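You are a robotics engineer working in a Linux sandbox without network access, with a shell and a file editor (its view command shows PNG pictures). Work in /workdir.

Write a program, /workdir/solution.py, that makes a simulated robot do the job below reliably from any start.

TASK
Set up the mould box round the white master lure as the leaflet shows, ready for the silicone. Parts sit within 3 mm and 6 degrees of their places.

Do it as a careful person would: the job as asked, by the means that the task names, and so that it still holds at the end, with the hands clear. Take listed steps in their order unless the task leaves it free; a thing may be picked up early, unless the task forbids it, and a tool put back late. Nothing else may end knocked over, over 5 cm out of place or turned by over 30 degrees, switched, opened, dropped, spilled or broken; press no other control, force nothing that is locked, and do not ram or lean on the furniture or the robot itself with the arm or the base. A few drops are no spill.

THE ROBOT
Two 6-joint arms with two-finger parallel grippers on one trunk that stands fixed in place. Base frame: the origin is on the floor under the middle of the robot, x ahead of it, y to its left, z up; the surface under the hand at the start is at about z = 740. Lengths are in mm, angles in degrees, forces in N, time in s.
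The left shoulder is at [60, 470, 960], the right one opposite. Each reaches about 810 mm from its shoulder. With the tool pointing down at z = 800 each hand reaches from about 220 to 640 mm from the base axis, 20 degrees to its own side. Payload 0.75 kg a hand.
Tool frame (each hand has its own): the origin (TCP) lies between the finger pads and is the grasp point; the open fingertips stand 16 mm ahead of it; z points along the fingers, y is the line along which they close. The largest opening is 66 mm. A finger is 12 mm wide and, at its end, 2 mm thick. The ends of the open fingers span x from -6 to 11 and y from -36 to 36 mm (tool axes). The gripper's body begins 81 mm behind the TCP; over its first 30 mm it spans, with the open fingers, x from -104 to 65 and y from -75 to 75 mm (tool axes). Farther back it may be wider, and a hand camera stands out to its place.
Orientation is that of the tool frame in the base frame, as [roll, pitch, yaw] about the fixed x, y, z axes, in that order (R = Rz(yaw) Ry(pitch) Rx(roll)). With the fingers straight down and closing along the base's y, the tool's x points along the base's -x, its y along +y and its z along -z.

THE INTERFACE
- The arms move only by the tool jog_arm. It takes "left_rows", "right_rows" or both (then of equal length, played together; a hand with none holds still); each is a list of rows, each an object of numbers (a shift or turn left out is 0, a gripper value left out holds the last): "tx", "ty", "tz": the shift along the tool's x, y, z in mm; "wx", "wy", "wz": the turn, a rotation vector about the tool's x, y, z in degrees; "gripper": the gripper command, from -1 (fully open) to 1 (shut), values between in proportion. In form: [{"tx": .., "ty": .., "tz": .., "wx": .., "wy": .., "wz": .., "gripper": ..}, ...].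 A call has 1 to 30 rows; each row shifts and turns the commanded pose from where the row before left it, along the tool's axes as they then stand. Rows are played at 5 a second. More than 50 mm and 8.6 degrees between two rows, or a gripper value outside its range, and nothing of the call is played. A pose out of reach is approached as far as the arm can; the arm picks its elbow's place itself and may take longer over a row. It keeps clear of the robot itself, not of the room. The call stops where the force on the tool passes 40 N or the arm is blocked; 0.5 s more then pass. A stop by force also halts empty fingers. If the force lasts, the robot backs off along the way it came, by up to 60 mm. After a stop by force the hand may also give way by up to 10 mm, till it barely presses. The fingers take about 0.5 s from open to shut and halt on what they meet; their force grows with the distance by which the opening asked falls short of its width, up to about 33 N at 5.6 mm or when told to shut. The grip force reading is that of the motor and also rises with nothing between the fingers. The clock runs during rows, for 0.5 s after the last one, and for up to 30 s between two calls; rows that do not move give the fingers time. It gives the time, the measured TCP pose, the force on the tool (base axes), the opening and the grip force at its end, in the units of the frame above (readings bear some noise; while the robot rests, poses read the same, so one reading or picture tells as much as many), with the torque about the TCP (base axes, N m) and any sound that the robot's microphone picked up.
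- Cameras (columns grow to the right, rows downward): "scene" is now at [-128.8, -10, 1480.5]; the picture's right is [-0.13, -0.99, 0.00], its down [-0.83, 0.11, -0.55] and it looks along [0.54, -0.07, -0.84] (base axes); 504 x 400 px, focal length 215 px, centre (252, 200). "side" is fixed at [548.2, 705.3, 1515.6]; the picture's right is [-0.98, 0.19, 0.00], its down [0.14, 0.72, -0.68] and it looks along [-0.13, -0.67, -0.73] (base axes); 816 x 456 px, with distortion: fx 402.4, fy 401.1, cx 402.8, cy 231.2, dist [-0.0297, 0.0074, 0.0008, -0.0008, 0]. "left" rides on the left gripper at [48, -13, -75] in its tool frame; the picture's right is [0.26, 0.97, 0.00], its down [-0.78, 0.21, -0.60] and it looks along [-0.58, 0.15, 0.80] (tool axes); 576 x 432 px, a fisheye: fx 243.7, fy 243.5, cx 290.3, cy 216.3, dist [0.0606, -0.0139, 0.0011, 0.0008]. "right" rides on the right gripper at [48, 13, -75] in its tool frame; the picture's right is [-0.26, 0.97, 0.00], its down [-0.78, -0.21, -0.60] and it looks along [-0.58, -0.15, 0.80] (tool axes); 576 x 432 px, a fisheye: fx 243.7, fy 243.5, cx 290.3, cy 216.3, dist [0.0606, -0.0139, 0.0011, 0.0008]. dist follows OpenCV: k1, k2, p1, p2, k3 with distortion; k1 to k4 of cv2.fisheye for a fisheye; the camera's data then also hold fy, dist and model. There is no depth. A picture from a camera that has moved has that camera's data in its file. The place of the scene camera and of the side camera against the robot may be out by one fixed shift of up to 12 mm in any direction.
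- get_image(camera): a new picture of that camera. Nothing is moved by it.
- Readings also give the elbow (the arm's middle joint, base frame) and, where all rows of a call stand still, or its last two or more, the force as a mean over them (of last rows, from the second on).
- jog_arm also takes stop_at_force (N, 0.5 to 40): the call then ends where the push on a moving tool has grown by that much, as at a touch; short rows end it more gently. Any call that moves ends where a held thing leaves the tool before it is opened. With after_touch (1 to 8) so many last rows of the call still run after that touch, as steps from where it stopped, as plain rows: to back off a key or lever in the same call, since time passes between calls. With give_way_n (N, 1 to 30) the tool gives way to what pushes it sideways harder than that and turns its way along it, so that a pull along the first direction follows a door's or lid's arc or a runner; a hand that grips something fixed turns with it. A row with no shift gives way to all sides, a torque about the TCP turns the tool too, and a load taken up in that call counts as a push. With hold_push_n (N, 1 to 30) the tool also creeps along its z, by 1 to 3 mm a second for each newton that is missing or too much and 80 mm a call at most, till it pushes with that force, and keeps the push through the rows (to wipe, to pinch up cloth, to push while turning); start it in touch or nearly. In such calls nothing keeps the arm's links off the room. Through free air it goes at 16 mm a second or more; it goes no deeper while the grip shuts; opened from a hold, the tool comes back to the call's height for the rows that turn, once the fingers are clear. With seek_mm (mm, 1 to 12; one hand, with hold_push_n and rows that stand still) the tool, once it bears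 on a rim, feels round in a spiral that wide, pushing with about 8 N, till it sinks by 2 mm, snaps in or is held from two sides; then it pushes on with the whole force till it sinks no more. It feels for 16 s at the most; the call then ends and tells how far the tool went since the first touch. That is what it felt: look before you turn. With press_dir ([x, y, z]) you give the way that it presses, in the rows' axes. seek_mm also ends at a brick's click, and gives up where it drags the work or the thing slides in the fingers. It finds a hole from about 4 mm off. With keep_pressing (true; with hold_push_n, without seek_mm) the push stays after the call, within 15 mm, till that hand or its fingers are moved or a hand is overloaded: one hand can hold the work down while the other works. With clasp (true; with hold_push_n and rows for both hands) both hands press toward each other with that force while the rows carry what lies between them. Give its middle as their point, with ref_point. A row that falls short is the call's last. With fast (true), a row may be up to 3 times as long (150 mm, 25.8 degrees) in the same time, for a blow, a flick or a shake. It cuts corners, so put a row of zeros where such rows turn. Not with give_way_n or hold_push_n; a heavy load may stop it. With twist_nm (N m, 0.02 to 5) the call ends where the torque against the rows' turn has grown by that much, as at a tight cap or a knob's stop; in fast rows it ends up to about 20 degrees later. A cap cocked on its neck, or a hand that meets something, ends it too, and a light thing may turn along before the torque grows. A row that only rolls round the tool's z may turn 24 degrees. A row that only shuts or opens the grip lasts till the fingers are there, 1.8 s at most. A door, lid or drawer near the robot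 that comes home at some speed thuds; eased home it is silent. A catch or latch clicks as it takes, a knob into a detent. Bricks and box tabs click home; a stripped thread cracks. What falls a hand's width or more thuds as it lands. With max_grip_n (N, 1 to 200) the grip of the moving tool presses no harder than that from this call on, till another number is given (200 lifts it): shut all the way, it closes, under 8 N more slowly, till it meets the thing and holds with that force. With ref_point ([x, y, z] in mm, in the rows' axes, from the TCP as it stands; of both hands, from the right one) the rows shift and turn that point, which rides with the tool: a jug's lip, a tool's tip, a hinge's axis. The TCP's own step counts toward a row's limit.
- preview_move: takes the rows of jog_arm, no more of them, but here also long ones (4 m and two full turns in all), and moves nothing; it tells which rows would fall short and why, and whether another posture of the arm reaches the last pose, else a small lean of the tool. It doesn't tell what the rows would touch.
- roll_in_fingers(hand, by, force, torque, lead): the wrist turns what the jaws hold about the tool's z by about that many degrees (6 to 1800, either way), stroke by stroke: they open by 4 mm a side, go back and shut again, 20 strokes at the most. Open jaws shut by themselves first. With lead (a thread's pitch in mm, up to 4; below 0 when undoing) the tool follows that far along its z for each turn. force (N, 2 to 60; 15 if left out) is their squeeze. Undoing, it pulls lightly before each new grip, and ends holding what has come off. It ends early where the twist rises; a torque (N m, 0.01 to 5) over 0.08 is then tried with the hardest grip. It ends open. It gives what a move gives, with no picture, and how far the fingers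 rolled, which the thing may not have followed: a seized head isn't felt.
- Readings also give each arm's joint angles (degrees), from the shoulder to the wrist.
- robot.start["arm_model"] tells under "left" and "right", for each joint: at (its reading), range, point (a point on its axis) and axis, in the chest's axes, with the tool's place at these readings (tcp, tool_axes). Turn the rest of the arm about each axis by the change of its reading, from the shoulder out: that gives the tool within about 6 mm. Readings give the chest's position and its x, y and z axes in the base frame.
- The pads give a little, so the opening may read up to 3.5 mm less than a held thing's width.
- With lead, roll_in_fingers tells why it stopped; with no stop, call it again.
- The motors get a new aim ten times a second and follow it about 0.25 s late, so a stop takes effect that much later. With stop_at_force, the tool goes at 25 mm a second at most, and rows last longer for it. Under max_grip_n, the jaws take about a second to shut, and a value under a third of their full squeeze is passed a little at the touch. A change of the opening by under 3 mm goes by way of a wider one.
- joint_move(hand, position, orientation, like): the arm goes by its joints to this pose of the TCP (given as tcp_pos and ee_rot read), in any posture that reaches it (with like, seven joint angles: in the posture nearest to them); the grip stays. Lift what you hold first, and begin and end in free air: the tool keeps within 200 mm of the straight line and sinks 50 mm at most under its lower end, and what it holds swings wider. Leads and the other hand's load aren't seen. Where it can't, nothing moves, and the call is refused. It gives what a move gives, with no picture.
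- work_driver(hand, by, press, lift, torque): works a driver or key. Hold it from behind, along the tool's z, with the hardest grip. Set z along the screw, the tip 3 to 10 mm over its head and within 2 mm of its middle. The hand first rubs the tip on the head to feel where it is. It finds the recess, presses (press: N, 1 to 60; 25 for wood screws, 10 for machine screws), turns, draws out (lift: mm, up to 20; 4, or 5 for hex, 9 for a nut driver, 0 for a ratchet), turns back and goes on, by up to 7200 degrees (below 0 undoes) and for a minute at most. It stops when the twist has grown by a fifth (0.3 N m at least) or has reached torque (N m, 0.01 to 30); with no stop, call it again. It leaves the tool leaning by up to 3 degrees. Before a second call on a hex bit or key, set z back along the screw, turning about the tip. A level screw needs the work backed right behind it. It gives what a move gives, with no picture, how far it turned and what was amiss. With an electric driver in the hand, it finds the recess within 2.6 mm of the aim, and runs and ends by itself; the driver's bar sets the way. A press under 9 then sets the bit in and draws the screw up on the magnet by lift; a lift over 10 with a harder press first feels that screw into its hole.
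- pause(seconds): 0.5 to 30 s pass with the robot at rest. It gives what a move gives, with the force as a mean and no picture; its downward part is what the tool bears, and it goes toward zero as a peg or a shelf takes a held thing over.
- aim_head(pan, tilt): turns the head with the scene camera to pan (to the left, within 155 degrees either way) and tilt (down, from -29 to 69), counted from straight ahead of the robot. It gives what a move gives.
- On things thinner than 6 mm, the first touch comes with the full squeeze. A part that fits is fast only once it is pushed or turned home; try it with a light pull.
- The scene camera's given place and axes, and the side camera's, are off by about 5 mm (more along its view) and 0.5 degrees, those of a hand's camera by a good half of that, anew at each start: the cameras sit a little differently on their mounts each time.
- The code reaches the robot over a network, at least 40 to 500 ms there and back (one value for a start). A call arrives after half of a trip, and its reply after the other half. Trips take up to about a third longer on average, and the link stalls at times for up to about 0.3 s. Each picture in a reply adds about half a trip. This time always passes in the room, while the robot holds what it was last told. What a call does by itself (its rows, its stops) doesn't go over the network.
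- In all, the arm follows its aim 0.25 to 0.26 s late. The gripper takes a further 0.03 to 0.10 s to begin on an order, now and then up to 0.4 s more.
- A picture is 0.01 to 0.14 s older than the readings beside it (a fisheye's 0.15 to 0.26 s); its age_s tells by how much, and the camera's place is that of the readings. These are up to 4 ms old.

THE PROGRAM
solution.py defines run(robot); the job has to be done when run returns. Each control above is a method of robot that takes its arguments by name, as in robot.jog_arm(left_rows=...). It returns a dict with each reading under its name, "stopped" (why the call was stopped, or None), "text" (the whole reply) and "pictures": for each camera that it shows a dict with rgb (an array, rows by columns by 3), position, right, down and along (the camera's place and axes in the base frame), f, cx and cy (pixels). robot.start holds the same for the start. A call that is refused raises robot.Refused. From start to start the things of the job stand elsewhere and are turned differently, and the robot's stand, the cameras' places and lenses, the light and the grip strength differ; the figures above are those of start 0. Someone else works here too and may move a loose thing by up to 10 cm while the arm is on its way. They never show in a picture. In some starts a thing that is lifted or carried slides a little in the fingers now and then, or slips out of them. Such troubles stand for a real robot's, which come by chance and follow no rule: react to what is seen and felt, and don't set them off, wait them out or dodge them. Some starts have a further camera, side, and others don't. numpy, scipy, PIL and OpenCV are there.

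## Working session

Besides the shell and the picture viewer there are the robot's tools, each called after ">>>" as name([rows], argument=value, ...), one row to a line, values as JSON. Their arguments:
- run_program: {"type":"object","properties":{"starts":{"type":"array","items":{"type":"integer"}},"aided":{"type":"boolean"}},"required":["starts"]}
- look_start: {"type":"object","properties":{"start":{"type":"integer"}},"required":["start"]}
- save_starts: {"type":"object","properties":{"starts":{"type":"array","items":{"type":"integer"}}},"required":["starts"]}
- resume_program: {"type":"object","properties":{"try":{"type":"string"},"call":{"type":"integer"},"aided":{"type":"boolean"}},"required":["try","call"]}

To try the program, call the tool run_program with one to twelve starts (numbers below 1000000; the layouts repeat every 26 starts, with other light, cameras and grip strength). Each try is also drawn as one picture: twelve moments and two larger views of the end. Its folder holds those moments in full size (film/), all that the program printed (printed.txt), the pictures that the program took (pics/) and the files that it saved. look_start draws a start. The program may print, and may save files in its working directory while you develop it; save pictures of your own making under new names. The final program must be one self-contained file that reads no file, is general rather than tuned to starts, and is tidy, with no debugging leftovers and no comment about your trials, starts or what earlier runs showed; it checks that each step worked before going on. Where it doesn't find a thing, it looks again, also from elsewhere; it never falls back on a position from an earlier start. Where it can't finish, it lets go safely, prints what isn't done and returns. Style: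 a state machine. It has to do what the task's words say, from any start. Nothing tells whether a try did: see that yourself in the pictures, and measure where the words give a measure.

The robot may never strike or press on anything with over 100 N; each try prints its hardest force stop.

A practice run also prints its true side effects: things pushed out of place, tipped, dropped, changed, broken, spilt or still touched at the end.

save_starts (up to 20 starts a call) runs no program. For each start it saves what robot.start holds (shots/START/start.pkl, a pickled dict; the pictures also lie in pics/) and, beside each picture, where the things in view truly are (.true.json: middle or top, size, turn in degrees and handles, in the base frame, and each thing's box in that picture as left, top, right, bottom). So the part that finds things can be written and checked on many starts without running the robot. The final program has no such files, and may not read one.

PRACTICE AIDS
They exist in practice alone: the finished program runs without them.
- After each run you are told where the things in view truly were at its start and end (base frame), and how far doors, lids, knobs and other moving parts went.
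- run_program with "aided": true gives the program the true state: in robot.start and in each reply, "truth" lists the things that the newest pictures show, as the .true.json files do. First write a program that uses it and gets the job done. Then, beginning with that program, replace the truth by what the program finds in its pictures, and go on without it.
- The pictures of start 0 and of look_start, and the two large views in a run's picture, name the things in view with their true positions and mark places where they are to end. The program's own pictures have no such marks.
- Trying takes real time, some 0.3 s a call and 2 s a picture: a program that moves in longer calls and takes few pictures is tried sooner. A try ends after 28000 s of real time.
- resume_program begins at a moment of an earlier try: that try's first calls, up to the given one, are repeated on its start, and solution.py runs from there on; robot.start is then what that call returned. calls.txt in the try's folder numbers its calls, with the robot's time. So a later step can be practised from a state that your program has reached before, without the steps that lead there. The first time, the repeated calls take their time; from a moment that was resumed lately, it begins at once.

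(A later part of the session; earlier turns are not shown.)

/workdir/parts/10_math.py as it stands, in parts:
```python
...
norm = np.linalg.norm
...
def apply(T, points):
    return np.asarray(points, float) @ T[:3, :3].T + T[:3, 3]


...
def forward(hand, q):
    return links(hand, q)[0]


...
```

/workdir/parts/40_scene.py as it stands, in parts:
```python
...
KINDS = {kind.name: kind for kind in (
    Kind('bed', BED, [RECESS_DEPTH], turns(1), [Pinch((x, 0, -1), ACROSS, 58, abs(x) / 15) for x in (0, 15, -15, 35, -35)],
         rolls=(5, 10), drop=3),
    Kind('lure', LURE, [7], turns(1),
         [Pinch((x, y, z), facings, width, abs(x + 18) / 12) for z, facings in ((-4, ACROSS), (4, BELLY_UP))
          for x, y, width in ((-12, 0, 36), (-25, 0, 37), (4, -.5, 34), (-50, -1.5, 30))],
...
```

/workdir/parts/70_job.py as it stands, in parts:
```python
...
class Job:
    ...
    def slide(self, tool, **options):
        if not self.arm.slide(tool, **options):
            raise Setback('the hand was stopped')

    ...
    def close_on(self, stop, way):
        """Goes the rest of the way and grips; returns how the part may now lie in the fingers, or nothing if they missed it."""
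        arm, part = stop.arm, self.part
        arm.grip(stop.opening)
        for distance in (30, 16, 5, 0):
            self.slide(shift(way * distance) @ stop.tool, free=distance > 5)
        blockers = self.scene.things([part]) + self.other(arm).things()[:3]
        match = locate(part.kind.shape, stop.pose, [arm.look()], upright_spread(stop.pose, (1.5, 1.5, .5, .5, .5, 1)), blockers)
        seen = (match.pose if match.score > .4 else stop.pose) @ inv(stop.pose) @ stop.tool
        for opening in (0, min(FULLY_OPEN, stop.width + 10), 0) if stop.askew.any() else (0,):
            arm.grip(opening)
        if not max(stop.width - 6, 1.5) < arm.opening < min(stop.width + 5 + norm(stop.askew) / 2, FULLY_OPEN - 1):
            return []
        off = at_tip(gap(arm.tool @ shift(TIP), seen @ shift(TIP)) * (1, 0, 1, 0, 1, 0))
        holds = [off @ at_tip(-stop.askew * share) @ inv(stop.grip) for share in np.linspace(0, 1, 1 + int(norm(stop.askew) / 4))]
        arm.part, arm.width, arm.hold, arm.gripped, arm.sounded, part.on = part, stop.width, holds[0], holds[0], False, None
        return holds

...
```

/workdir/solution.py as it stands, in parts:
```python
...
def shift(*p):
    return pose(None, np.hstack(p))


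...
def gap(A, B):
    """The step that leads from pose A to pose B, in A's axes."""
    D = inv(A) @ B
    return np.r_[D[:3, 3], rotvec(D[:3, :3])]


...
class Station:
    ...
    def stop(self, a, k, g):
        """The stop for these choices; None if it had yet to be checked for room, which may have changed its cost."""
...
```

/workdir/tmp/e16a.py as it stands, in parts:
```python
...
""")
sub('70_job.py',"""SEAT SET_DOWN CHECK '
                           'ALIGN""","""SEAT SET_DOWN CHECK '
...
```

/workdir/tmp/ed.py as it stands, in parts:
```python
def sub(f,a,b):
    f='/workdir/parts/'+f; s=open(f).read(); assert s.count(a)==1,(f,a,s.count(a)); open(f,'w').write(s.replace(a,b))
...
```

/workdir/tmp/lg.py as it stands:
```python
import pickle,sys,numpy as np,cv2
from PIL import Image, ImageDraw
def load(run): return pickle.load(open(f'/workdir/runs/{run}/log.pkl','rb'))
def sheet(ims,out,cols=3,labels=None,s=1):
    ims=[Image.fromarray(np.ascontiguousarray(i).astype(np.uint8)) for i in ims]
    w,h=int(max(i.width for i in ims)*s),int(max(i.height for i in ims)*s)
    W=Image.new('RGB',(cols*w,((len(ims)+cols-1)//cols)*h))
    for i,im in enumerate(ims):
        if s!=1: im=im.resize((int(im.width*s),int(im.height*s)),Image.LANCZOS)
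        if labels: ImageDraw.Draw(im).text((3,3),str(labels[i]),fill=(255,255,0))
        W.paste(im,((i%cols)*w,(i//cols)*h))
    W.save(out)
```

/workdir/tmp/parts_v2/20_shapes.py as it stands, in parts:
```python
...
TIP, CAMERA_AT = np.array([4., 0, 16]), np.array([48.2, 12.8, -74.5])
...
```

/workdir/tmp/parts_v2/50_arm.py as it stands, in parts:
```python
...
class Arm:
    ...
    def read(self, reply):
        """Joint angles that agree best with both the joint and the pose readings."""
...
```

```bash
cd /workdir/runs && grep -n "wedge\|drag\|DRAG" 028_start226/log.txt | cut -c1-200 | head -30; echo; sed -n '/CHOOSE lure \[660/,/c142/p' 028_start130/log.txt | cut -c1-250; for s in 133 134 135; do echo "=== $s"; grep -A4 "FORCED\|SET_DOWN l tilt-13\|SETBACK" 028_start$s/log.txt | cut -c1-170 | head -40; done; grep -B3 -A8 "CARRY SET_DOWN" 028_start134/log.txt | cut -c1-170 | sed -n 1,40p; cd ..; cat tmp/ev.py | head -40
```

```text
8:  89.3 c39    short wall [ 440 -309  777] t0; short wall [ 440 -419  777] t0; long wall [ 505 -364  777] t0; long wall [ 570 -364  777] t0; bed [357 301 756] t0; lure [339  29 749] t1; wedge [690 25
65: 318.1 c156 CHOOSE wedge [690.4 256.4 749.5] -> [83.9  0.0] l tilt25 o44[0 0 0] SPOT [413.3 -79.8 749.5]  cpu 87
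71: 352.9 c175 CHECK wedge CHOOSE p52 0.81/90 TRUE [-0.6  0.6  0.7] t0
72: 352.9 c175 CHOOSE wedge [412.8 -80.4 749.5] -> [83.9  0.0] r tilt5 o33[2 0 0]   cpu 92
88: 406.7 c210   judge wedge True 0.73/89 [-0.5  0.6 -0.3 -0.9 -0.5 -0.8] [0.9 0.0] 0.88/498 TRUE [-1.4  0.3  0.5] t0
89: 411.6 c213   judge wedge True 0.72/165 [-0.5  0.3  0.1 -1.0  0.2 -0.2] [0.7 0.4] 0.89/500 TRUE [-1.4  0.3  0.5] t0
90: 411.6 c213 CHECK wedge CHOOSE p62 0.73/89 TRUE [-1.4  0.3  0.5] t0

 168.5 c75 CHOOSE lure [660.0 262.4 748.6] -> [-9.5  2.0] l tilt17 SKEW[ -8.9  -0.3 -28.6] o64[-25   0  -4]   cpu 72
 176.1 c77 APPROACH GRASP p26 0.94/126 [657.6 262.5 748.2] [657.0, 262.0, 749.0]
 187.6 c86 GRASP SETBACK the lure was not gripped p27
 192.3 c89 RECOVER CHOOSE p27
 204.6 c94 INSPECT CHOOSE p29
 224.2 c102 SEARCH CHOOSE p32
 224.2 c102 CHOOSE lure [696.0 268.8 748.8] -> [-9.5  2.0] l tilt-24 SKEW[  6.1   0.9 -13.7] o50[-50  -2  -4]   cpu 83
 242.3 c105 APPROACH GRASP p33 1.00/158 [694.1 269.5 748.7] [695.0, 269.0, 749.0]
 253.4 c114 GRASP SETBACK the lure was not gripped p34
 258.5 c117 RECOVER CHOOSE p34
 277.4 c124 INSPECT CHOOSE p36
 297.0 c131 SEARCH CHOOSE p39
 297.0 c131 CHOOSE lure [716.6 271.5 749.7] -> [-9.5  2.0] l tilt20 o46[-50  -2  -4]   cpu 90
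 305.4 c133 APPROACH GRASP p40 0.95/160 [715.1 270.4 747.6] [716.0, 271.0, 749.0]
 315.7 c142 GRASP p42 hold [-0.8 -0.3 -1.8 -0.8 -0.1 -0.7] 0.84/124 0.84,0.83, o29.3 F 33.1
=== 133
 337.4 c121 CARRY SET_DOWN l tilt-13 o47[-24   1  -3] [443.6 290.4 776.7] 
 337.4 c122     look p40 hold [-7.6  0.7  3.2  0.2  0.6 -1.5] 0.42/132 0.98,0.96,0.96,0.96,0.38,0.21, SLID o32.9
 346.9 c127 SET_DOWN CHECK p40
 346.9 c128 CHECK lure CHOOSE p41 0.06/100 TRUE [-2.1 -0.3  0.7] t2
 346.9 c128 CHOOSE lure [442.1 295.9 757.6] -> [-9.5  2.0] l tilt1 o53[-25   0  -4] SPOT [369.6  14.0 748.1]  cpu 130
--
 437.6 c175 FORCED DRAG wedge [-45.0   0.0   0.0]
 437.6 c175 CHOOSE wedge [536.1 183.8 758.5] -> None l tilt-1 o8[0 0 7] SPOT [491.1 183.8 758.5]  cpu 137
 442.4 c177 APPROACH DRAG p55 0.45/100 [536.7 183.7 758.5] [531.0, 186.0, 759.0]
 448.0 c178     drag [535.7 183.1 808.9] [50.2 55.5] [49.5 55.8] F [2.4, -1.8, 2.6]
 450.9 c180     drag [537.5 182.6 767.8] [53.5 57.2] [54.0 56.2] F [-12.1, 7.9, 8.4]
=== 134
=== 135
  96.2 c39 FORCED DRAG bed [ 39.0 -22.5   0.0]
  96.2 c39 CHOOSE bed [363.9 312.9 756.7] -> None l tilt-2 o29[3 0 8] SPOT [402.9 290.4 756.7]  cpu 70
 133.6 c42 APPROACH DRAG p18 0.94/333 [364.1 313.0 757.2] [366.0, 312.0, 757.0]
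 136.5 c43     drag [364.1 313.4 810.1] [ 15.3 119.1] [ 15.4 118.7] F [-0.8, 1.5, 3.8]
 139.4 c45     drag [365.6 315.6 759.2] [ 23.0 120.1] [ 22.9 120.6] F [2.7, -1.2, 5.0]
--
 195.8 c77 FORCED DRAG lure [-39.0  22.5   0.0]
 195.8 c77 CHOOSE lure [511.4 132.6 755.1] -> None l tilt4 o15[ 1  0 10] SPOT [472.4 155.1 755.1]  cpu 75
 201.6 c79 APPROACH DRAG p26 0.95/143 [511.2 132.3 755.0] [513.0, 129.0, 753.0]
 204.8 c80     drag [514.1 132.3 812.0] [49.9 55.9] [49.8 55.2] F [3.1, -3.5, 3.1]
 208.0 c82     drag [513.1 130.8 763.9] [52.5 60.9] [52.7 60.7] F [6.8, -6.7, 11.9]
--
 416.1 c179 FORCED DRAG post [39.0 22.5  0.0]
 416.1 c179 CHOOSE post [ 429.7 -518.9  770.7] -> None r tilt4 o10[ 0  0 31] SPOT [ 468.7 -496.4  770.7]  cpu 107
 423.3 c181 APPROACH DRAG p55 0.25/179 [ 429.9 -519.2  770.7] [428.0, -520.0, 771.0]
 429.6 c182     drag [ 430.1 -519.4  848.2] [ 12.1 114.7] [  9.9 115.0] F [3.8, -0.6, -4.8]
 433.0 c184     drag [ 434.3 -520.4  805.0] [ 17.5 117.1] [ 18.3 117.7] F [-0.9, 0.4, 21.4]
 161.1 c66 CHOOSE lure [511.8 368.3 752.8] -> None l tilt12 o52[-12   0  -4]   cpu 81
 169.2 c68 APPROACH GRASP p25 0.91/160 [510.1 368.8 752.6] [511.0, 365.0, 752.0]
 178.8 c77 GRASP p27 hold [-0.5 -0.1 -0.8 -0.0 -0.8 -0.3] 0.82/138 0.85,0.82, o34.8 F 31.2
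 198.8 c78 CARRY SET_DOWN l tilt-46 o46[-13   0  -5] [461.8 299.2 798.5] 
 198.8 c79     look p28 hold [ 0.2  0.0 -0.9  0.1 -0.8 -0.3] 0.85/139 0.90,0.88, o34.8
 206.4 c84 SET_DOWN CHECK p28
 206.4 c85 CHECK lure CHOOSE p29 0.18/110 TRUE [ 4.8 -1.1 -0.0] t178
 206.4 c85 CHOOSE lure [452.9 303.0 758.3] -> [-9.5  2.0] l tilt-16 o52[-12   0   4]  PASS cpu 108
 221.8 c88 APPROACH GRASP p30 0.96/156 [454.9 301.7 758.0] [455.0, 298.0, 758.0]
 231.9 c97 GRASP p32 hold [-2.0  0.1 -0.3  0.0  0.3  0.1] 0.93/137 0.93,0.92, o34.6 F 31.0
 238.0 c98 CARRY HAND_OVER l tilt93 o50[-14   0   4] [488.4 -61.9 904.1] r tilt74 o44[-50  -2  -4]
 238.0 c99     look p33 hold [ 37.0   1.5   2.1 178.1   0.4  25.4] 0.81/137 0.81,0.81, o34.6
--
 296.9 c136 CHOOSE wedge [728.6 345.2 749.7] -> [83.9  0.0] l tilt-30 o33[2 0 0]   cpu 115
 309.1 c140 APPROACH GRASP p43 0.31/84 [729.5 345.2 749.7] [730.0, 339.0, 750.0]
 321.1 c149 GRASP p45 hold [ 2.1  0.4 -3.1 -0.2 -0.4  0.8] 0.90/104 0.88,0.87, o17.8 F 31.0
 331.0 c151 CARRY SET_DOWN l tilt-30 o27[ 2  0 -4] [489.3 310.3 758.5] 
 331.0 c152     look p46 hold [ 2.4  0.5 -3.5 -0.1 -0.3  0.5] 0.82/104 0.83,0.83, o17.8
 339.0 c157 SET_DOWN CHECK p46
 339.0 c158 CHECK wedge CHOOSE p47 0.20/65 TRUE [ 4.4 -1.4  0.5] t0
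 339.0 c158 CHOOSE wedge [491.3 309.2 758.8] -> [83.9  0.0] l tilt-25 o33[2 0 0]   cpu 123
 344.7 c161 APPROACH GRASP p48 0.16/84 [491.8 308.9 758.5] [493.0, 304.0, 759.0]
 356.6 c170 GRASP p50 hold [ 1.7  0.0 -1.6  0.7  0.2 -0.3] 0.72/109 0.73,0.75, o18.0 F 31.2
 362.1 c172   obs p51 [-1.9  1.2 42.5  0.0 -0.3  0.1] 0.94/252 hold [ 1.7 -0.1 -1.8  0.9 -0.1 -0.4] 0.69/107 0.78,0.88, o17.8 TRUE [-0.7  1.4 42.5] t1
 364.2 c174   obs p52 [-0.7 -0.2 14.0 -0.2  0.2 -0.4] 0.94/222 hold [ 1.7 -0.0 -2.0  0.8 -0.0 -0.1] 0.73/107 0.86,0.92, o17.8 TRUE [ 0.3 -0.6 14.5] t1
"""usage: ev.py RUN p1 p2 ... [z=zoom r=radius]  -> tmp/a.png : logged views with the fits drawn"""
import sys; sys.path.insert(0,'/workdir/tmp')
from lib import *
class FakeArm:
    def __init__(s,hand,mount,tint): s.hand,s.mount,s.tint=hand,mount,tint
    def place_view(s,v): return v
SH={n:k.shape for n,k in KINDS.items()}|LANDMARKS|{'room':ROOM,'leaflet':LEAFLET,'assembly':PLATE}
def events(run): return pickle.load(open(f'/workdir/runs/{run}/ev.pkl','rb'))
def mkview(e):
    _,n,hand,joints,opening,P,mount,tint,jpg,(f,c,d),truth=e
    v=View(dict(rgb=cv2.imdecode(jpg,1),f=f[0],fy=f[1],cx=c[0],cy=c[1],model='fisheye',dist=d,right=P[:3,0],down=P[:3,1],along=P[:3,2],position=P[:3,3]))
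    v.arm,v.joints,v.opening,v.mount,v.n,v.truth=FakeArm(hand,mount,tint),joints,opening,mount,n,truth
    return v
def views_of(ev): return {e[1]:e for e in ev if e[0]=='view'}
def show(spec,out='/workdir/tmp/a.png',r=None,cols=3,plain=False,size=480):
    ims,labs=[],[]
    for run,ns in spec:
        ev=events(run); V=views_of(ev)
        for n in ns:
            if n not in V: continue
            v=mkview(V[n]); last={}
            for e in ev:
                if e[0]=='match' and e[1]==n and e[2]: last[e[2]]=e
            items=[] if plain else [(SH[k],v.pose@inv(e[7])@e[4]) for k,e in last.items()]
            if r: ims.append(zoom(v,items,apply(v.tool,TIP),r,size))
            else:
                im=None
                for i,it in enumerate(items): im=draw(v,[it],1,im,[(255,0,255),(0,255,255),(0,255,0),(255,255,0)][i%4])
                ims.append(im if im is not None else draw(v,[],1))
            labs.append(f'{run} p{n} {v.arm.hand} '+' '.join('%s %.2f/%d'%(k,e[5],e[6]) for k,e in last.items()))
    sheet(ims,out,cols,labs)
if __name__=='__main__':
    spec,kw=[],{}
    for a in sys.argv[1:]:
        if '=' in a: k,x=a.split('='); kw[k]=eval(x)
        elif 'start' in a: spec.append((a,[]))
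        else: spec[-1][1].append(int(a))
    show(spec,**kw)
```

```bash
cd /workdir && python3 tmp/ev.py 028_start130 26 27 33 34 40 41 && python3 - <<'E'
import pickle
ev=pickle.load(open('/workdir/runs/028_start130/ev.pkl','rb'))
for e in ev:
    if e[0]=='call' and (77<=e[1]<=87 or 105<=e[1]<=115 or 133<=e[1]<=141) and e[2]!='get_image':
        r=e[4]; print(e[1],e[3],r['clock'],r['left_tcp_pos'],r['left_ee_rot'],r['left_wrist_force'],r['left_opening'],r['left_grasp_force'])
E
```

```text
78 {'max_grip_n': 200} 178.0 [658.2, 287.4, 802.8] [178.4, 15.7, 116.5] [-17.2, 3.3, 1.5] 66.0 0.0
79 {} 179.4 [658.6, 287.5, 788.9] [-179.0, 15.0, 115.4] [-18.9, 4.5, 1.8] 66.0 0.1
80 {} 180.8 [657.2, 287.3, 772.1] [-178.6, 15.0, 115.6] [-12.8, 2.7, 2.8] 66.0 0.1
81 {} 181.8 [658.2, 286.4, 762.1] [-178.5, 15.2, 115.1] [-17.9, 3.8, 3.4] 66.0 0.1
82 {} 183.0 [659.6, 286.4, 760.5] [-179.3, 15.6, 115.1] [13.6, -3.7, -3.5] 66.0 0.0
84 {'max_grip_n': 200} 184.8 [665.1, 283.8, 781.3] [179.5, 16.9, 114.7] [-7.5, 1.3, 2.8] 14.4 32.7
85 {'max_grip_n': 200} 186.2 [665.9, 284.3, 782.8] [179.2, 16.8, 114.6] [-15.8, 4.0, 1.1] 47.4 0.0
86 {'max_grip_n': 200} 187.6 [666.3, 284.7, 782.4] [179.0, 16.8, 114.5] [8.7, -1.8, 2.3] 0.0 23.7
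87 {'max_grip_n': 200} 189.2 [666.2, 284.1, 781.7] [179.1, 17.0, 114.5] [6.7, -2.0, -0.1] 8.0 0.0
106 {'max_grip_n': 200} 244.5 [670.5, 322.6, 797.4] [178.3, -22.7, -56.6] [4.3, -0.5, 2.7] 50.0 0.1
107 {} 245.7 [669.5, 321.5, 784.5] [178.9, -23.4, -57.4] [-0.1, 0.1, 2.9] 50.0 0.1
108 {} 247.0 [669.2, 321.4, 769.9] [179.0, -23.4, -57.6] [-5.7, 0.6, 3.2] 50.0 0.0
109 {} 248.0 [669.9, 321.4, 760.1] [179.1, -23.5, -57.6] [-15.8, 2.1, 2.9] 50.0 0.1
110 {} 249.0 [670.4, 321.3, 754.7] [179.3, -23.6, -57.8] [-16.0, 3.1, 4.8] 49.9 0.1
112 {'max_grip_n': 200} 250.6 [670.4, 321.0, 753.8] [179.1, -23.7, -57.6] [-1.0, 0.5, 4.1] 21.7 33.0
113 {'max_grip_n': 200} 252.0 [670.3, 319.6, 754.6] [179.0, -23.7, -57.6] [-12.5, 1.8, 6.0] 39.2 0.1
114 {'max_grip_n': 200} 253.4 [670.5, 319.8, 754.2] [179.0, -23.7, -57.6] [-16.0, 1.9, 3.3] 22.3 32.9
115 {'max_grip_n': 200} 254.8 [670.5, 319.4, 754.4] [179.0, -23.8, -57.6] [0.5, 0.4, 4.2] 30.2 0.0
134 {'max_grip_n': 200} 307.6 [680.1, 307.0, 802.6] [177.9, 18.4, 128.8] [4.7, -0.7, 2.9] 46.0 0.1
135 {} 308.9 [680.5, 305.2, 789.1] [177.8, 18.9, 128.0] [2.1, 0.1, 2.9] 46.0 0.0
136 {} 310.1 [679.3, 305.7, 772.3] [177.9, 18.7, 128.0] [-4.3, 1.4, 3.0] 46.0 0.1
137 {} 311.1 [680.0, 305.8, 762.2] [177.6, 18.8, 127.6] [-9.4, 2.4, 3.5] 46.0 0.1
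138 {} 312.0 [680.2, 305.1, 757.3] [177.4, 18.8, 127.5] [-3.4, 1.2, 3.1] 46.0 0.1
140 {'max_grip_n': 200} 313.6 [680.1, 304.5, 757.4] [177.6, 19.0, 127.6] [-4.6, 1.5, 4.4] 29.3 32.7
141 {} 315.7 [684.0, 304.0, 809.2] [176.6, 19.7, 127.0] [14.2, -3.4, -4.0] 29.3 33.1
```

View /workdir/tmp/a.png

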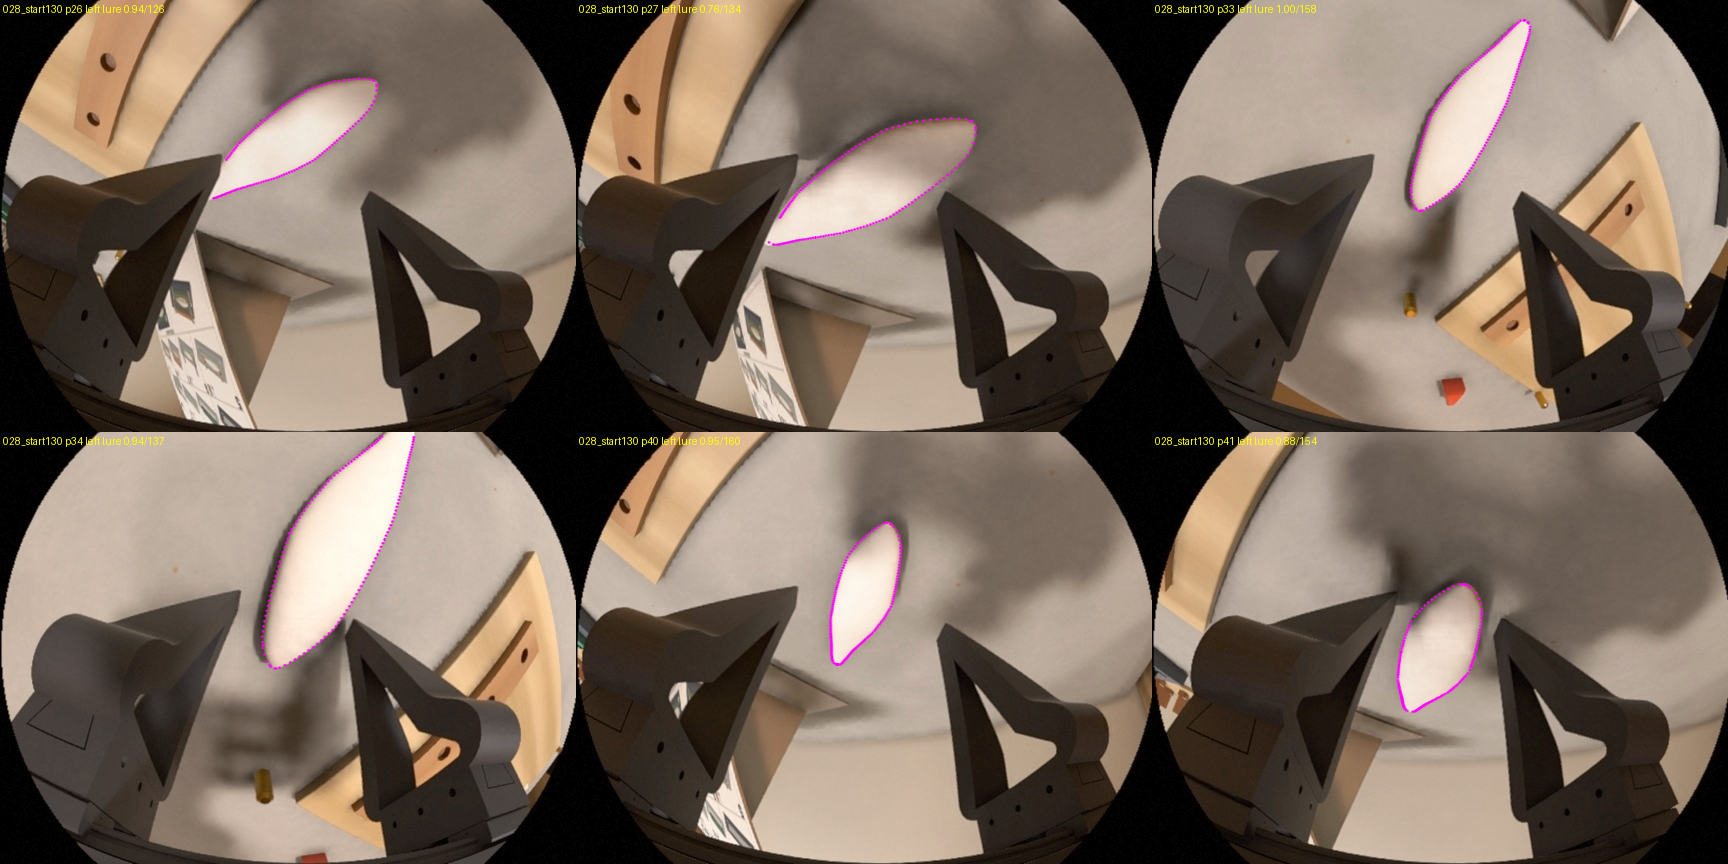

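```bash
cd /workdir/tmp && cat > g1.py <<'E'
from lib import *
import glob,re
rows=[]
for d in sorted(glob.glob('/workdir/runs/02[1238]_start*')):
    try: ev=pickle.load(open(d+'/ev.pkl','rb'))
    except Exception: continue
    log=open(d+'/log.txt').read().split('\n'); calls={e[1]:e for e in ev if e[0]=='call'}; fol={e[1]:e for e in ev if e[0]=='follow'}
    kind=None
    for i,l in enumerate(log):
        m=re.match(r'\s*\S+ c(\d+) CHOOSE (.+?) \[',l)
        if m: kind,desc=m.group(2),l
        m=re.match(r'\s*\S+ c(\d+) APPROACH GRASP',l)
        if m:
            c=int(m.group(1))+1
            while c in calls and calls[c][2]!='get_image': c+=1
            if c-1 not in fol or c+1 not in calls: continue
            f=fol[c-1]; h=f[2]; tip=lambda q:apply(forward(h,q),TIP)
            miss=tip(f[6])-tip(f[4]); f0=fol.get(c-2); m0=tip(f0[6])-tip(f0[4]) if f0 else miss
            rise=calls[c+1][4][h+'_tcp_pos'][2]-calls[c-1][4][h+'_tcp_pos'][2]
            nxt=next((x for x in log[i+1:] if ' GRASP' in x or 'TIME' in x),'')
            rows.append((kind,miss,rise,'SETBACK' in nxt,'SKEW' in desc,d[-12:],c,m0))
for k in KINDS:
    R=[r for r in rows if r[0]==k]
    if R:
        z=np.array([r[1][2] for r in R]); xy=np.array([norm(r[1][:2]) for r in R])
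        print(k,len(R),'z pct',np.percentile(z,[5,25,50,75,95,100]).round(1),'xy',np.percentile(xy,[50,95,100]).round(1),'fails',sum(r[3] for r in R))
for r in rows:
    if r[3] or r[2]>2.5 or r[1][2]>2.5: print(r[0],r[1].round(1),'prev %.1f rise %.1f'%(r[7][2],r[2]),'FAIL'*r[3],'SKEW'*r[4],r[5],r[6])
E
python3 g1.py
```

```text
bed 45 z pct [-1.8 -0.4 -0.1  0.5  2.   3. ] xy [1.  1.8 2.5] fails 0
lure 62 z pct [-1.4 -0.4  0.4  1.   3.4  4. ] xy [0.8 2.7 3.3] fails 5
wedge 76 z pct [-2.9 -0.9  0.3  1.1  3.3 20.7] xy [0.8 2.4 3.5] fails 6
peg 114 z pct [-1.9 -0.6  0.   0.7  2.5  4.3] xy [0.9 2.2 3.2] fails 0
post 120 z pct [-1.5 -0.4  0.2  0.6  2.5  4.2] xy [0.8 2.4 4. ] fails 10
long wall 47 z pct [-1.7 -0.6  0.1  0.8  1.6  2. ] xy [0.7 2.2 3.1] fails 2
short wall 50 z pct [-1.3 -0.7 -0.1  0.5  0.9  1.1] xy [0.7 1.5 1.8] fails 0
post [3.  0.2 3.6] prev -1.4 rise -0.5   /021_start21 302
lure [-1.6  0.5 -0.8] prev -0.0 rise 0.0 FAIL  /021_start25 72
peg [0.1 1.1 3.5] prev 1.4 rise -0.6   /021_start25 211
long wall [ 0.4 -0.3 -0.9] prev -1.2 rise -0.7 FAIL  /021_start25 484
bed [2.2 0.9 3. ] prev 0.9 rise -0.3   /021_start53 121
lure [-0.4 -0.3  2.4] prev 3.5 rise 0.4 FAIL SKEW /021_start53 147
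lure [0.  0.4 3.5] prev 1.1 rise -0.1   /021_start53 196
wedge [-1.1 -0.9 20.7] prev 20.0 rise -0.8 FAIL  /021_start53 329
wedge [1.6 1.3 3.4] prev 1.9 rise -0.6   /021_start53 646
peg [ 1.5 -0.5  2.5] prev -3.9 rise 0.9   /021_start74 214
peg [ 1.6 -1.   3.5] prev 3.2 rise 0.0   /021_start74 245
post [1.5 0.7 3.1] prev 1.1 rise -2.6   /021_start74 392
lure [ 0.2 -0.   0.5] prev 1.0 rise -0.1 FAIL  /021_start76 154
peg [0.9 2.  2.7] prev -1.6 rise -1.0   /021_start76 352
lure [ 2.8 -1.5  3.7] prev 3.9 rise -1.8   /022_start36 93
long wall [-0.1  0.2  0.5] prev 0.8 rise -0.5 FAIL  /022_start36 446
peg [ 2.  -0.9  4.3] prev 1.3 rise -0.2   /022_start40 202
wedge [0.4 0.3 0.6] prev -2.4 rise -0.5 FAIL  /022_start43 160
wedge [ 0.6 -0.5  1.3] prev 0.6 rise 2.7 FAIL  /022_start43 204
peg [ 2.  -0.   3.1] prev 0.2 rise -0.4   /022_start43 368
post [-0.2 -0.1  4.2] prev -0.9 rise 3.3 FAIL SKEW /022_start43 464
post [ 0.7 -0.   4. ] prev 0.6 rise -2.0 FAIL  /022_start79 390
post [2.5 0.2 2.5] prev 1.9 rise -0.1   /022_start79 416
post [ 0.9 -0.8 -0.3] prev 0.1 rise -0.3 FAIL  /022_start86 292
lure [ 1.1 -0.3  3.8] prev -0.4 rise -0.3   023_start107 119
post [-1.4  0.9 -1.2] prev -1.0 rise 6.3 FAIL  023_start107 434
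wedge [ 2.1 -1.9  2.6] prev 1.1 rise -0.3   023_start117 128
post [-0.7  0.2 -0.3] prev 0.0 rise 0.0 FAIL  023_start117 338
post [ 1.  -0.5  0.3] prev 1.2 rise -0.5 FAIL  023_start117 445
peg [ 1.1 -1.1  2.5] prev 2.8 rise -1.8   023_start118 188
post [-2.7  2.9 -2.8] prev -0.1 rise 148.9 FAIL  023_start118 375
post [3.3 0.6 3.6] prev 2.0 rise -0.7   023_start118 430
lure [1.3 2.3 4. ] prev 0.4 rise -2.1   023_start120 72
wedge [ 0.3 -0.9  3.2] prev 2.0 rise -1.1   023_start120 109
wedge [ 0.1 -0.9  5.1] prev -2.6 rise -0.1 FAIL  023_start121 135
wedge [-0.4  0.2  4.5] prev -0.6 rise -0.4   023_start121 166
wedge [ 1.5 -1.9  2.5] prev 1.8 rise -1.5 FAIL  023_start121 219
wedge [ 0.4 -0.5  0.1] prev 0.7 rise 5.0 FAIL  023_start121 281
post [ 0.1 -0.4  0.3] prev 1.1 rise 2.9 FAIL SKEW 023_start121 472
post [0.7 0.5 3.1] prev 1.8 rise -1.0   023_start121 500
post [1.3 0.1 1.1] prev 0.6 rise -0.3 FAIL  023_start121 660
lure [1.3 0.5 2. ] prev -1.4 rise 20.8 FAIL SKEW 028_start130 83
lure [0.7 0.3 0.1] prev 0.5 rise -0.9 FAIL SKEW 028_start130 111
wedge [1.5 2.3 3.3] prev 3.3 rise -0.4   028_start131 151
post [ 1.   1.4 -0.5] prev 0.7 rise 0.9 FAIL  028_start131 233
```

```bash
cd /workdir/tmp && cat > e16d.py <<'E'
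from ed import *
sub('70_job.py',"""        for distance in (30, 16, 5, 0):
            self.slide(shift(way * distance) @ stop.tool, free=distance > 5)
""","""        for distance in (30, 16, 5, 0):
            self.slide(shift(way * distance) @ stop.tool, free=distance > 5)
        if norm(gap(arm.tool, stop.tool)[:3]) > 2:
            self.slide(stop.tool, free=False)
""")
E
python3 e16d.py; cd ..; ./build.sh final; awk 'length>130{print FILENAME": "FNR": "length}' solution.py; cp solution.py tmp/final_v3.py; md5sum solution.py; diff tmp/final_v2.py solution.py
```

```text
2538 solution.py
e15ca73d25629182ad01a0114dd75f9d  solution.py
8,9c8,10
< A part that one hand cannot take all the way goes by HAND_OVER or SET_DOWN. SEARCH looks again for a missing part, ALIGN and
< EXAMINE see to a lure or a peg that is in doubt, and any step that fails leads to RECOVER. Lengths are in mm, angles in degrees.
---
> A part that one hand cannot take all the way goes by HAND_OVER or SET_DOWN, and one that no hand can grip is first moved by DRAG.
> SEARCH looks again for a missing part, ALIGN and EXAMINE see to a lure or a peg that is in doubt, and any step that fails leads
> to RECOVER. Lengths are in mm, angles in degrees.
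625c626,627
<     margins: how much better a picture has to fit it slid, and turned, in the fingers for that to be believed.
---
>     margins: how much better a picture has to fit it slid, and turned, in the fingers for that to be believed;
>     faces: the sides on which a rounded part can rest.
629c631
<                  drop=0, pitch=0, blind=0, swing=1.5, margins=(.13, .2)):
---
>                  drop=0, pitch=0, blind=0, swing=1.5, margins=(.13, .2), faces=None):
635c637
<         self.faces = np.r_[np.eye(3), -np.eye(3)] if len(shape.skin) else shape.solids[0].planes[:, :3]
---
>         self.faces = np.array(faces) if faces else shape.solids[0].planes[:, :3]
675c677,678
<           for x, y, width in ((-12, 0, 36), (-25, 0, 37), (4, -.5, 34), (-50, -1.5, 30))], skews=SKEWS, drop=6, blind=1),
---
>           for x, y, width in ((-12, 0, 36), (-25, 0, 37), (4, -.5, 34), (-50, -1.5, 30))],
>          skews=SKEWS, drop=6, blind=1, faces=(Z, -Z)),
680c683
<          + [Pinch((0, 0, -2), [rx(180)], 8.3, 1)]),
---
>          + [Pinch((0, 0, -2), [rx(180)], 8.3, 1)], faces=(X, Y, Z, -X, -Y, -Z)),
1427a1431,1432
> # The fingertips are aimed so far into a part that they drag.
> PRESS = 6.
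1576a1582,1593
> def ways_down(scene, arm, spot):
>     """The height of release and the poses for setting down a held part, the gentlest first: level, and at last on one end."""
>     hanging = arm.part.kind.levelled(DOWN @ arm.hold[:3, :3])
>     for drop in (0, 4, 8, 14):
>         if spot is not None:
>             yield drop, [spot]
>         yield drop, free_spots(scene, arm.part)
>         yield drop, free_spots(scene, arm.part, [hanging])
>     for tilt in (20, 40):
>         yield 0, free_spots(scene, arm.part, [hanging @ rot(arm.hold[1, :3] * tilt * side) for side in (1, -1)])
> 
> 
1663c1680
< Errand = collections.namedtuple('Errand', 'part place take spot passed')
---
> Errand = collections.namedtuple('Errand', 'part place take spot passed dragged', defaults=[False, False])
1671c1688
<             return Errand(part, place, stops[0], stops[1].pose if len(stops) > 2 else None, False)
---
>             return Errand(part, place, stops[0], stops[1].pose if len(stops) > 2 else None)
1675c1692
<     return Errand(part, place, take, None, True) if cost + EXTRA_LEG < limit else None
---
>     return Errand(part, place, take, None, passed=True) if cost + EXTRA_LEG < limit else None
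1689c1706
<             return errand or Errand(parts[i], places[j], stops[0], None, False)
---
>             return errand or Errand(parts[i], places[j], stops[0], None)
1704c1721,1763
<                 return Errand(other, None, stops[0], stops[1].pose, False)
---
>                 return Errand(other, None, stops[0], stops[1].pose)
>     return None
> 
> 
> def pressing_tools(part, count=20000):
>     """Tool poses that have the fingertips on the part's back, and the cost of each one's lean and distance from the middle."""
>     sizes, shares = np.ptp(part.kind.cloud, axis=0), RNG.uniform(-1, 1, count)
>     points = part.pose[:3, 3] + np.outer(shares, part.pose[:3, sizes.argmax()]) * sizes.max() / 2.7
>     angles = RNG.uniform((-6, -72, -180), (6, 72, 180), (count, 3))
>     tips = np.tile(np.eye(4), (count, 1, 1))
>     tips[:, :3, :3] = Rotation.from_euler('xyz', angles, degrees=True).as_matrix() @ DOWN
>     tips[:, :3, 3] = np.c_[points[:, :2], Obstacles([(part.kind.shape, part.pose)]).floor(points) + 5 * np.abs(tips[:, 2, 0])]
>     return tips @ shift(-TIP), 4 * shares ** 2 + ((angles[:, :2] / (6, 40)) ** 2).sum(1)
> 
> 
> def drag_shifts(scene, arms, part):
>     """The unhindered shifts after which a part could be gripped, the best first."""
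>     obstacles, cloud, options = Obstacles(scene.things([part])), apply(part.pose, part.kind.cloud) + 2 * Z, []
>     least = min(obstacles.distance(cloud).min(), 0) - .5
>     for by in np.insert(np.vstack([circle(radius, count=12) for radius in (45, 90)]), 2, 0, 1):
>         if obstacles.distance(np.vstack([cloud + by * share for share in np.linspace(.1, 1, 10)])).min() > least:
>             moved, after = Part(part.kind.name, shift(by) @ part.pose), copy.copy(scene)
>             after.parts = [moved if other is part else other for other in scene.parts]
>             station = taking_station(after, arms, moved)
>             if station.cheapest() and scene.from_edge(cloud + by).min() > 0:
>                 options.append(((station.best + station.grip_costs).min() + edge_costs(scene, moved.pose)[0], by))
>     return [by for _, by in sorted(options, key=lambda option: option[0] + norm(option[1]) / 50)]
> 
> 
> def plan_drag(scene, arms, part):
>     """The errand that slides a part which no hand can grip, under the fingertips, to where one can."""
>     obstacles, opening = Obstacles(scene.things([part])), part.kind.widths.min() / 2
>     tools, own_costs = pressing_tools(part)
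>     pressed = shift(0, 0, -PRESS) @ tools
>     for by in drag_shifts(scene, arms, part):
>         ways = np.array([shift(0, 0, RISE) @ tools, pressed, shift(by) @ pressed])
>         costs = own_costs + [np.where(arm.joints_for(pressed)[:, 1] < HIGHEST_AIMS[1], awkwardness(arm, ways, 6).max(0), np.inf)
>                              for arm in arms]
>         for a, i in zip(*np.unravel_index(costs.argsort(None)[:min(300, np.isfinite(costs).sum())], costs.shape)):
>             way = [shift(by * share) @ tools[i] for share in np.linspace(0, 1, 8)] + [ways[0, i]]
>             if obstacles.from_body(arms[a].hand, way) > 8 and obstacles.from_fingers(way, opening) > 1:
>                 stop = Stop(arms[a], part.pose, inv(part.pose) @ tools[i], np.zeros(6), opening, opening)
>                 return Errand(part, None, stop, shift(by) @ part.pose, dragged=True)
1795c1854
<                            'ALIGN EXAMINE INSPECT RECOVER FINISH DONE')
---
>                            'DRAG ALIGN EXAMINE INSPECT RECOVER FINISH DONE')
1799c1858
< MOST_CHOICES, MOST_SETBACKS, MOST_CARRIES, MOST_ALIGNINGS, MOST_TURNINGS = 120, 24, 4, 5, 4
---
> MOST_CHOICES, MOST_SETBACKS, MOST_CARRIES, MOST_DRAGS, MOST_ALIGNINGS, MOST_TURNINGS = 120, 24, 4, 6, 5, 4
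1842c1901
<         self.part, self.place, self.take, self.spot, self.passed = None, None, None, None, False
---
>         self.part, self.place, self.take, self.spot, self.passed, self.dragged = None, None, None, None, False, False
1844c1903
<         self.choices, self.setbacks, self.carries, self.alignings, self.turnings = 0, 0, 0, 0, 0
---
>         self.choices, self.setbacks, self.carries, self.drags, self.alignings, self.turnings = 0, 0, 0, 0, 0, 0
1997a2057,2058
>         if norm(gap(arm.tool, stop.tool)[:3]) > 2:
>             self.slide(stop.tool, free=False)
2212c2273,2274
<         errand = plan(self.scene, self.arms, parts, places) or plan_clearing(self.scene, self.arms, parts[0])
---
>         errand = (plan(self.scene, self.arms, parts, places) or plan_clearing(self.scene, self.arms, parts[0])
>                   or self.drags < MOST_DRAGS and plan_drag(self.scene, self.arms, parts[0]))
2214a2277
>             self.setbacks += 2
2216c2279
<         self.part, self.place, self.take, self.spot, self.passed = errand
---
>         self.part, self.place, self.take, self.spot, self.passed, self.dragged = errand
2249c2312,2329
<         return State.GRASP if norm(moved[:3]) < 7 and norm(moved[3:]) < 12 else State.CHOOSE
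---
>         if norm(moved[:3]) > 7 or norm(moved[3:]) > 12:
>             return State.CHOOSE
>         return State.DRAG if self.dragged else State.GRASP
> 
>     def drag(self):
>         """Slides the part under the fingertips to where it can be gripped."""
>         arm, part, tool = self.arm, self.part, self.take.tool
>         by = (self.spot - part.pose)[:3, 3] * (1, 1, 0)
>         self.drags += 1
>         arm.grip(self.take.opening)
>         self.slide(shift(0, 0, 10) @ tool)
>         way = [arm.joints_for(shift(by * share - PRESS * Z) @ tool) for share in np.linspace(0, 1, 12)]
>         if not all(arm.follow(leg, free=False) for leg in (way[:1], way)):
>             raise Setback('the hand was stopped')
>         part.pose, part.on, part.tumbled = shift(by) @ part.pose, None, True
>         self.slide(shift(0, 0, RISE) @ arm.tool)
>         arm.grip(FULLY_OPEN)
>         return State.CHECK
2285,2288c2365,2366
<         hanging = [kind.levelled(DOWN @ arm.hold[:3, :3])]
<         sources = [lambda: [self.spot], lambda: free_spots(self.scene, part), lambda: free_spots(self.scene, part, hanging)]
<         for drop, spots in itertools.product((0, 4, 8, 14), sources[self.spot is None:]):
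<             self.leave = spot_station(self.scene, part, spots(), [arm], LEAVING, held=held, drop=drop).cheapest()
---
>         for drop, spots in ways_down(self.scene, arm, self.spot):
>             self.leave = spot_station(self.scene, part, spots, [arm], LEAVING, held=held, drop=drop).cheapest()
```

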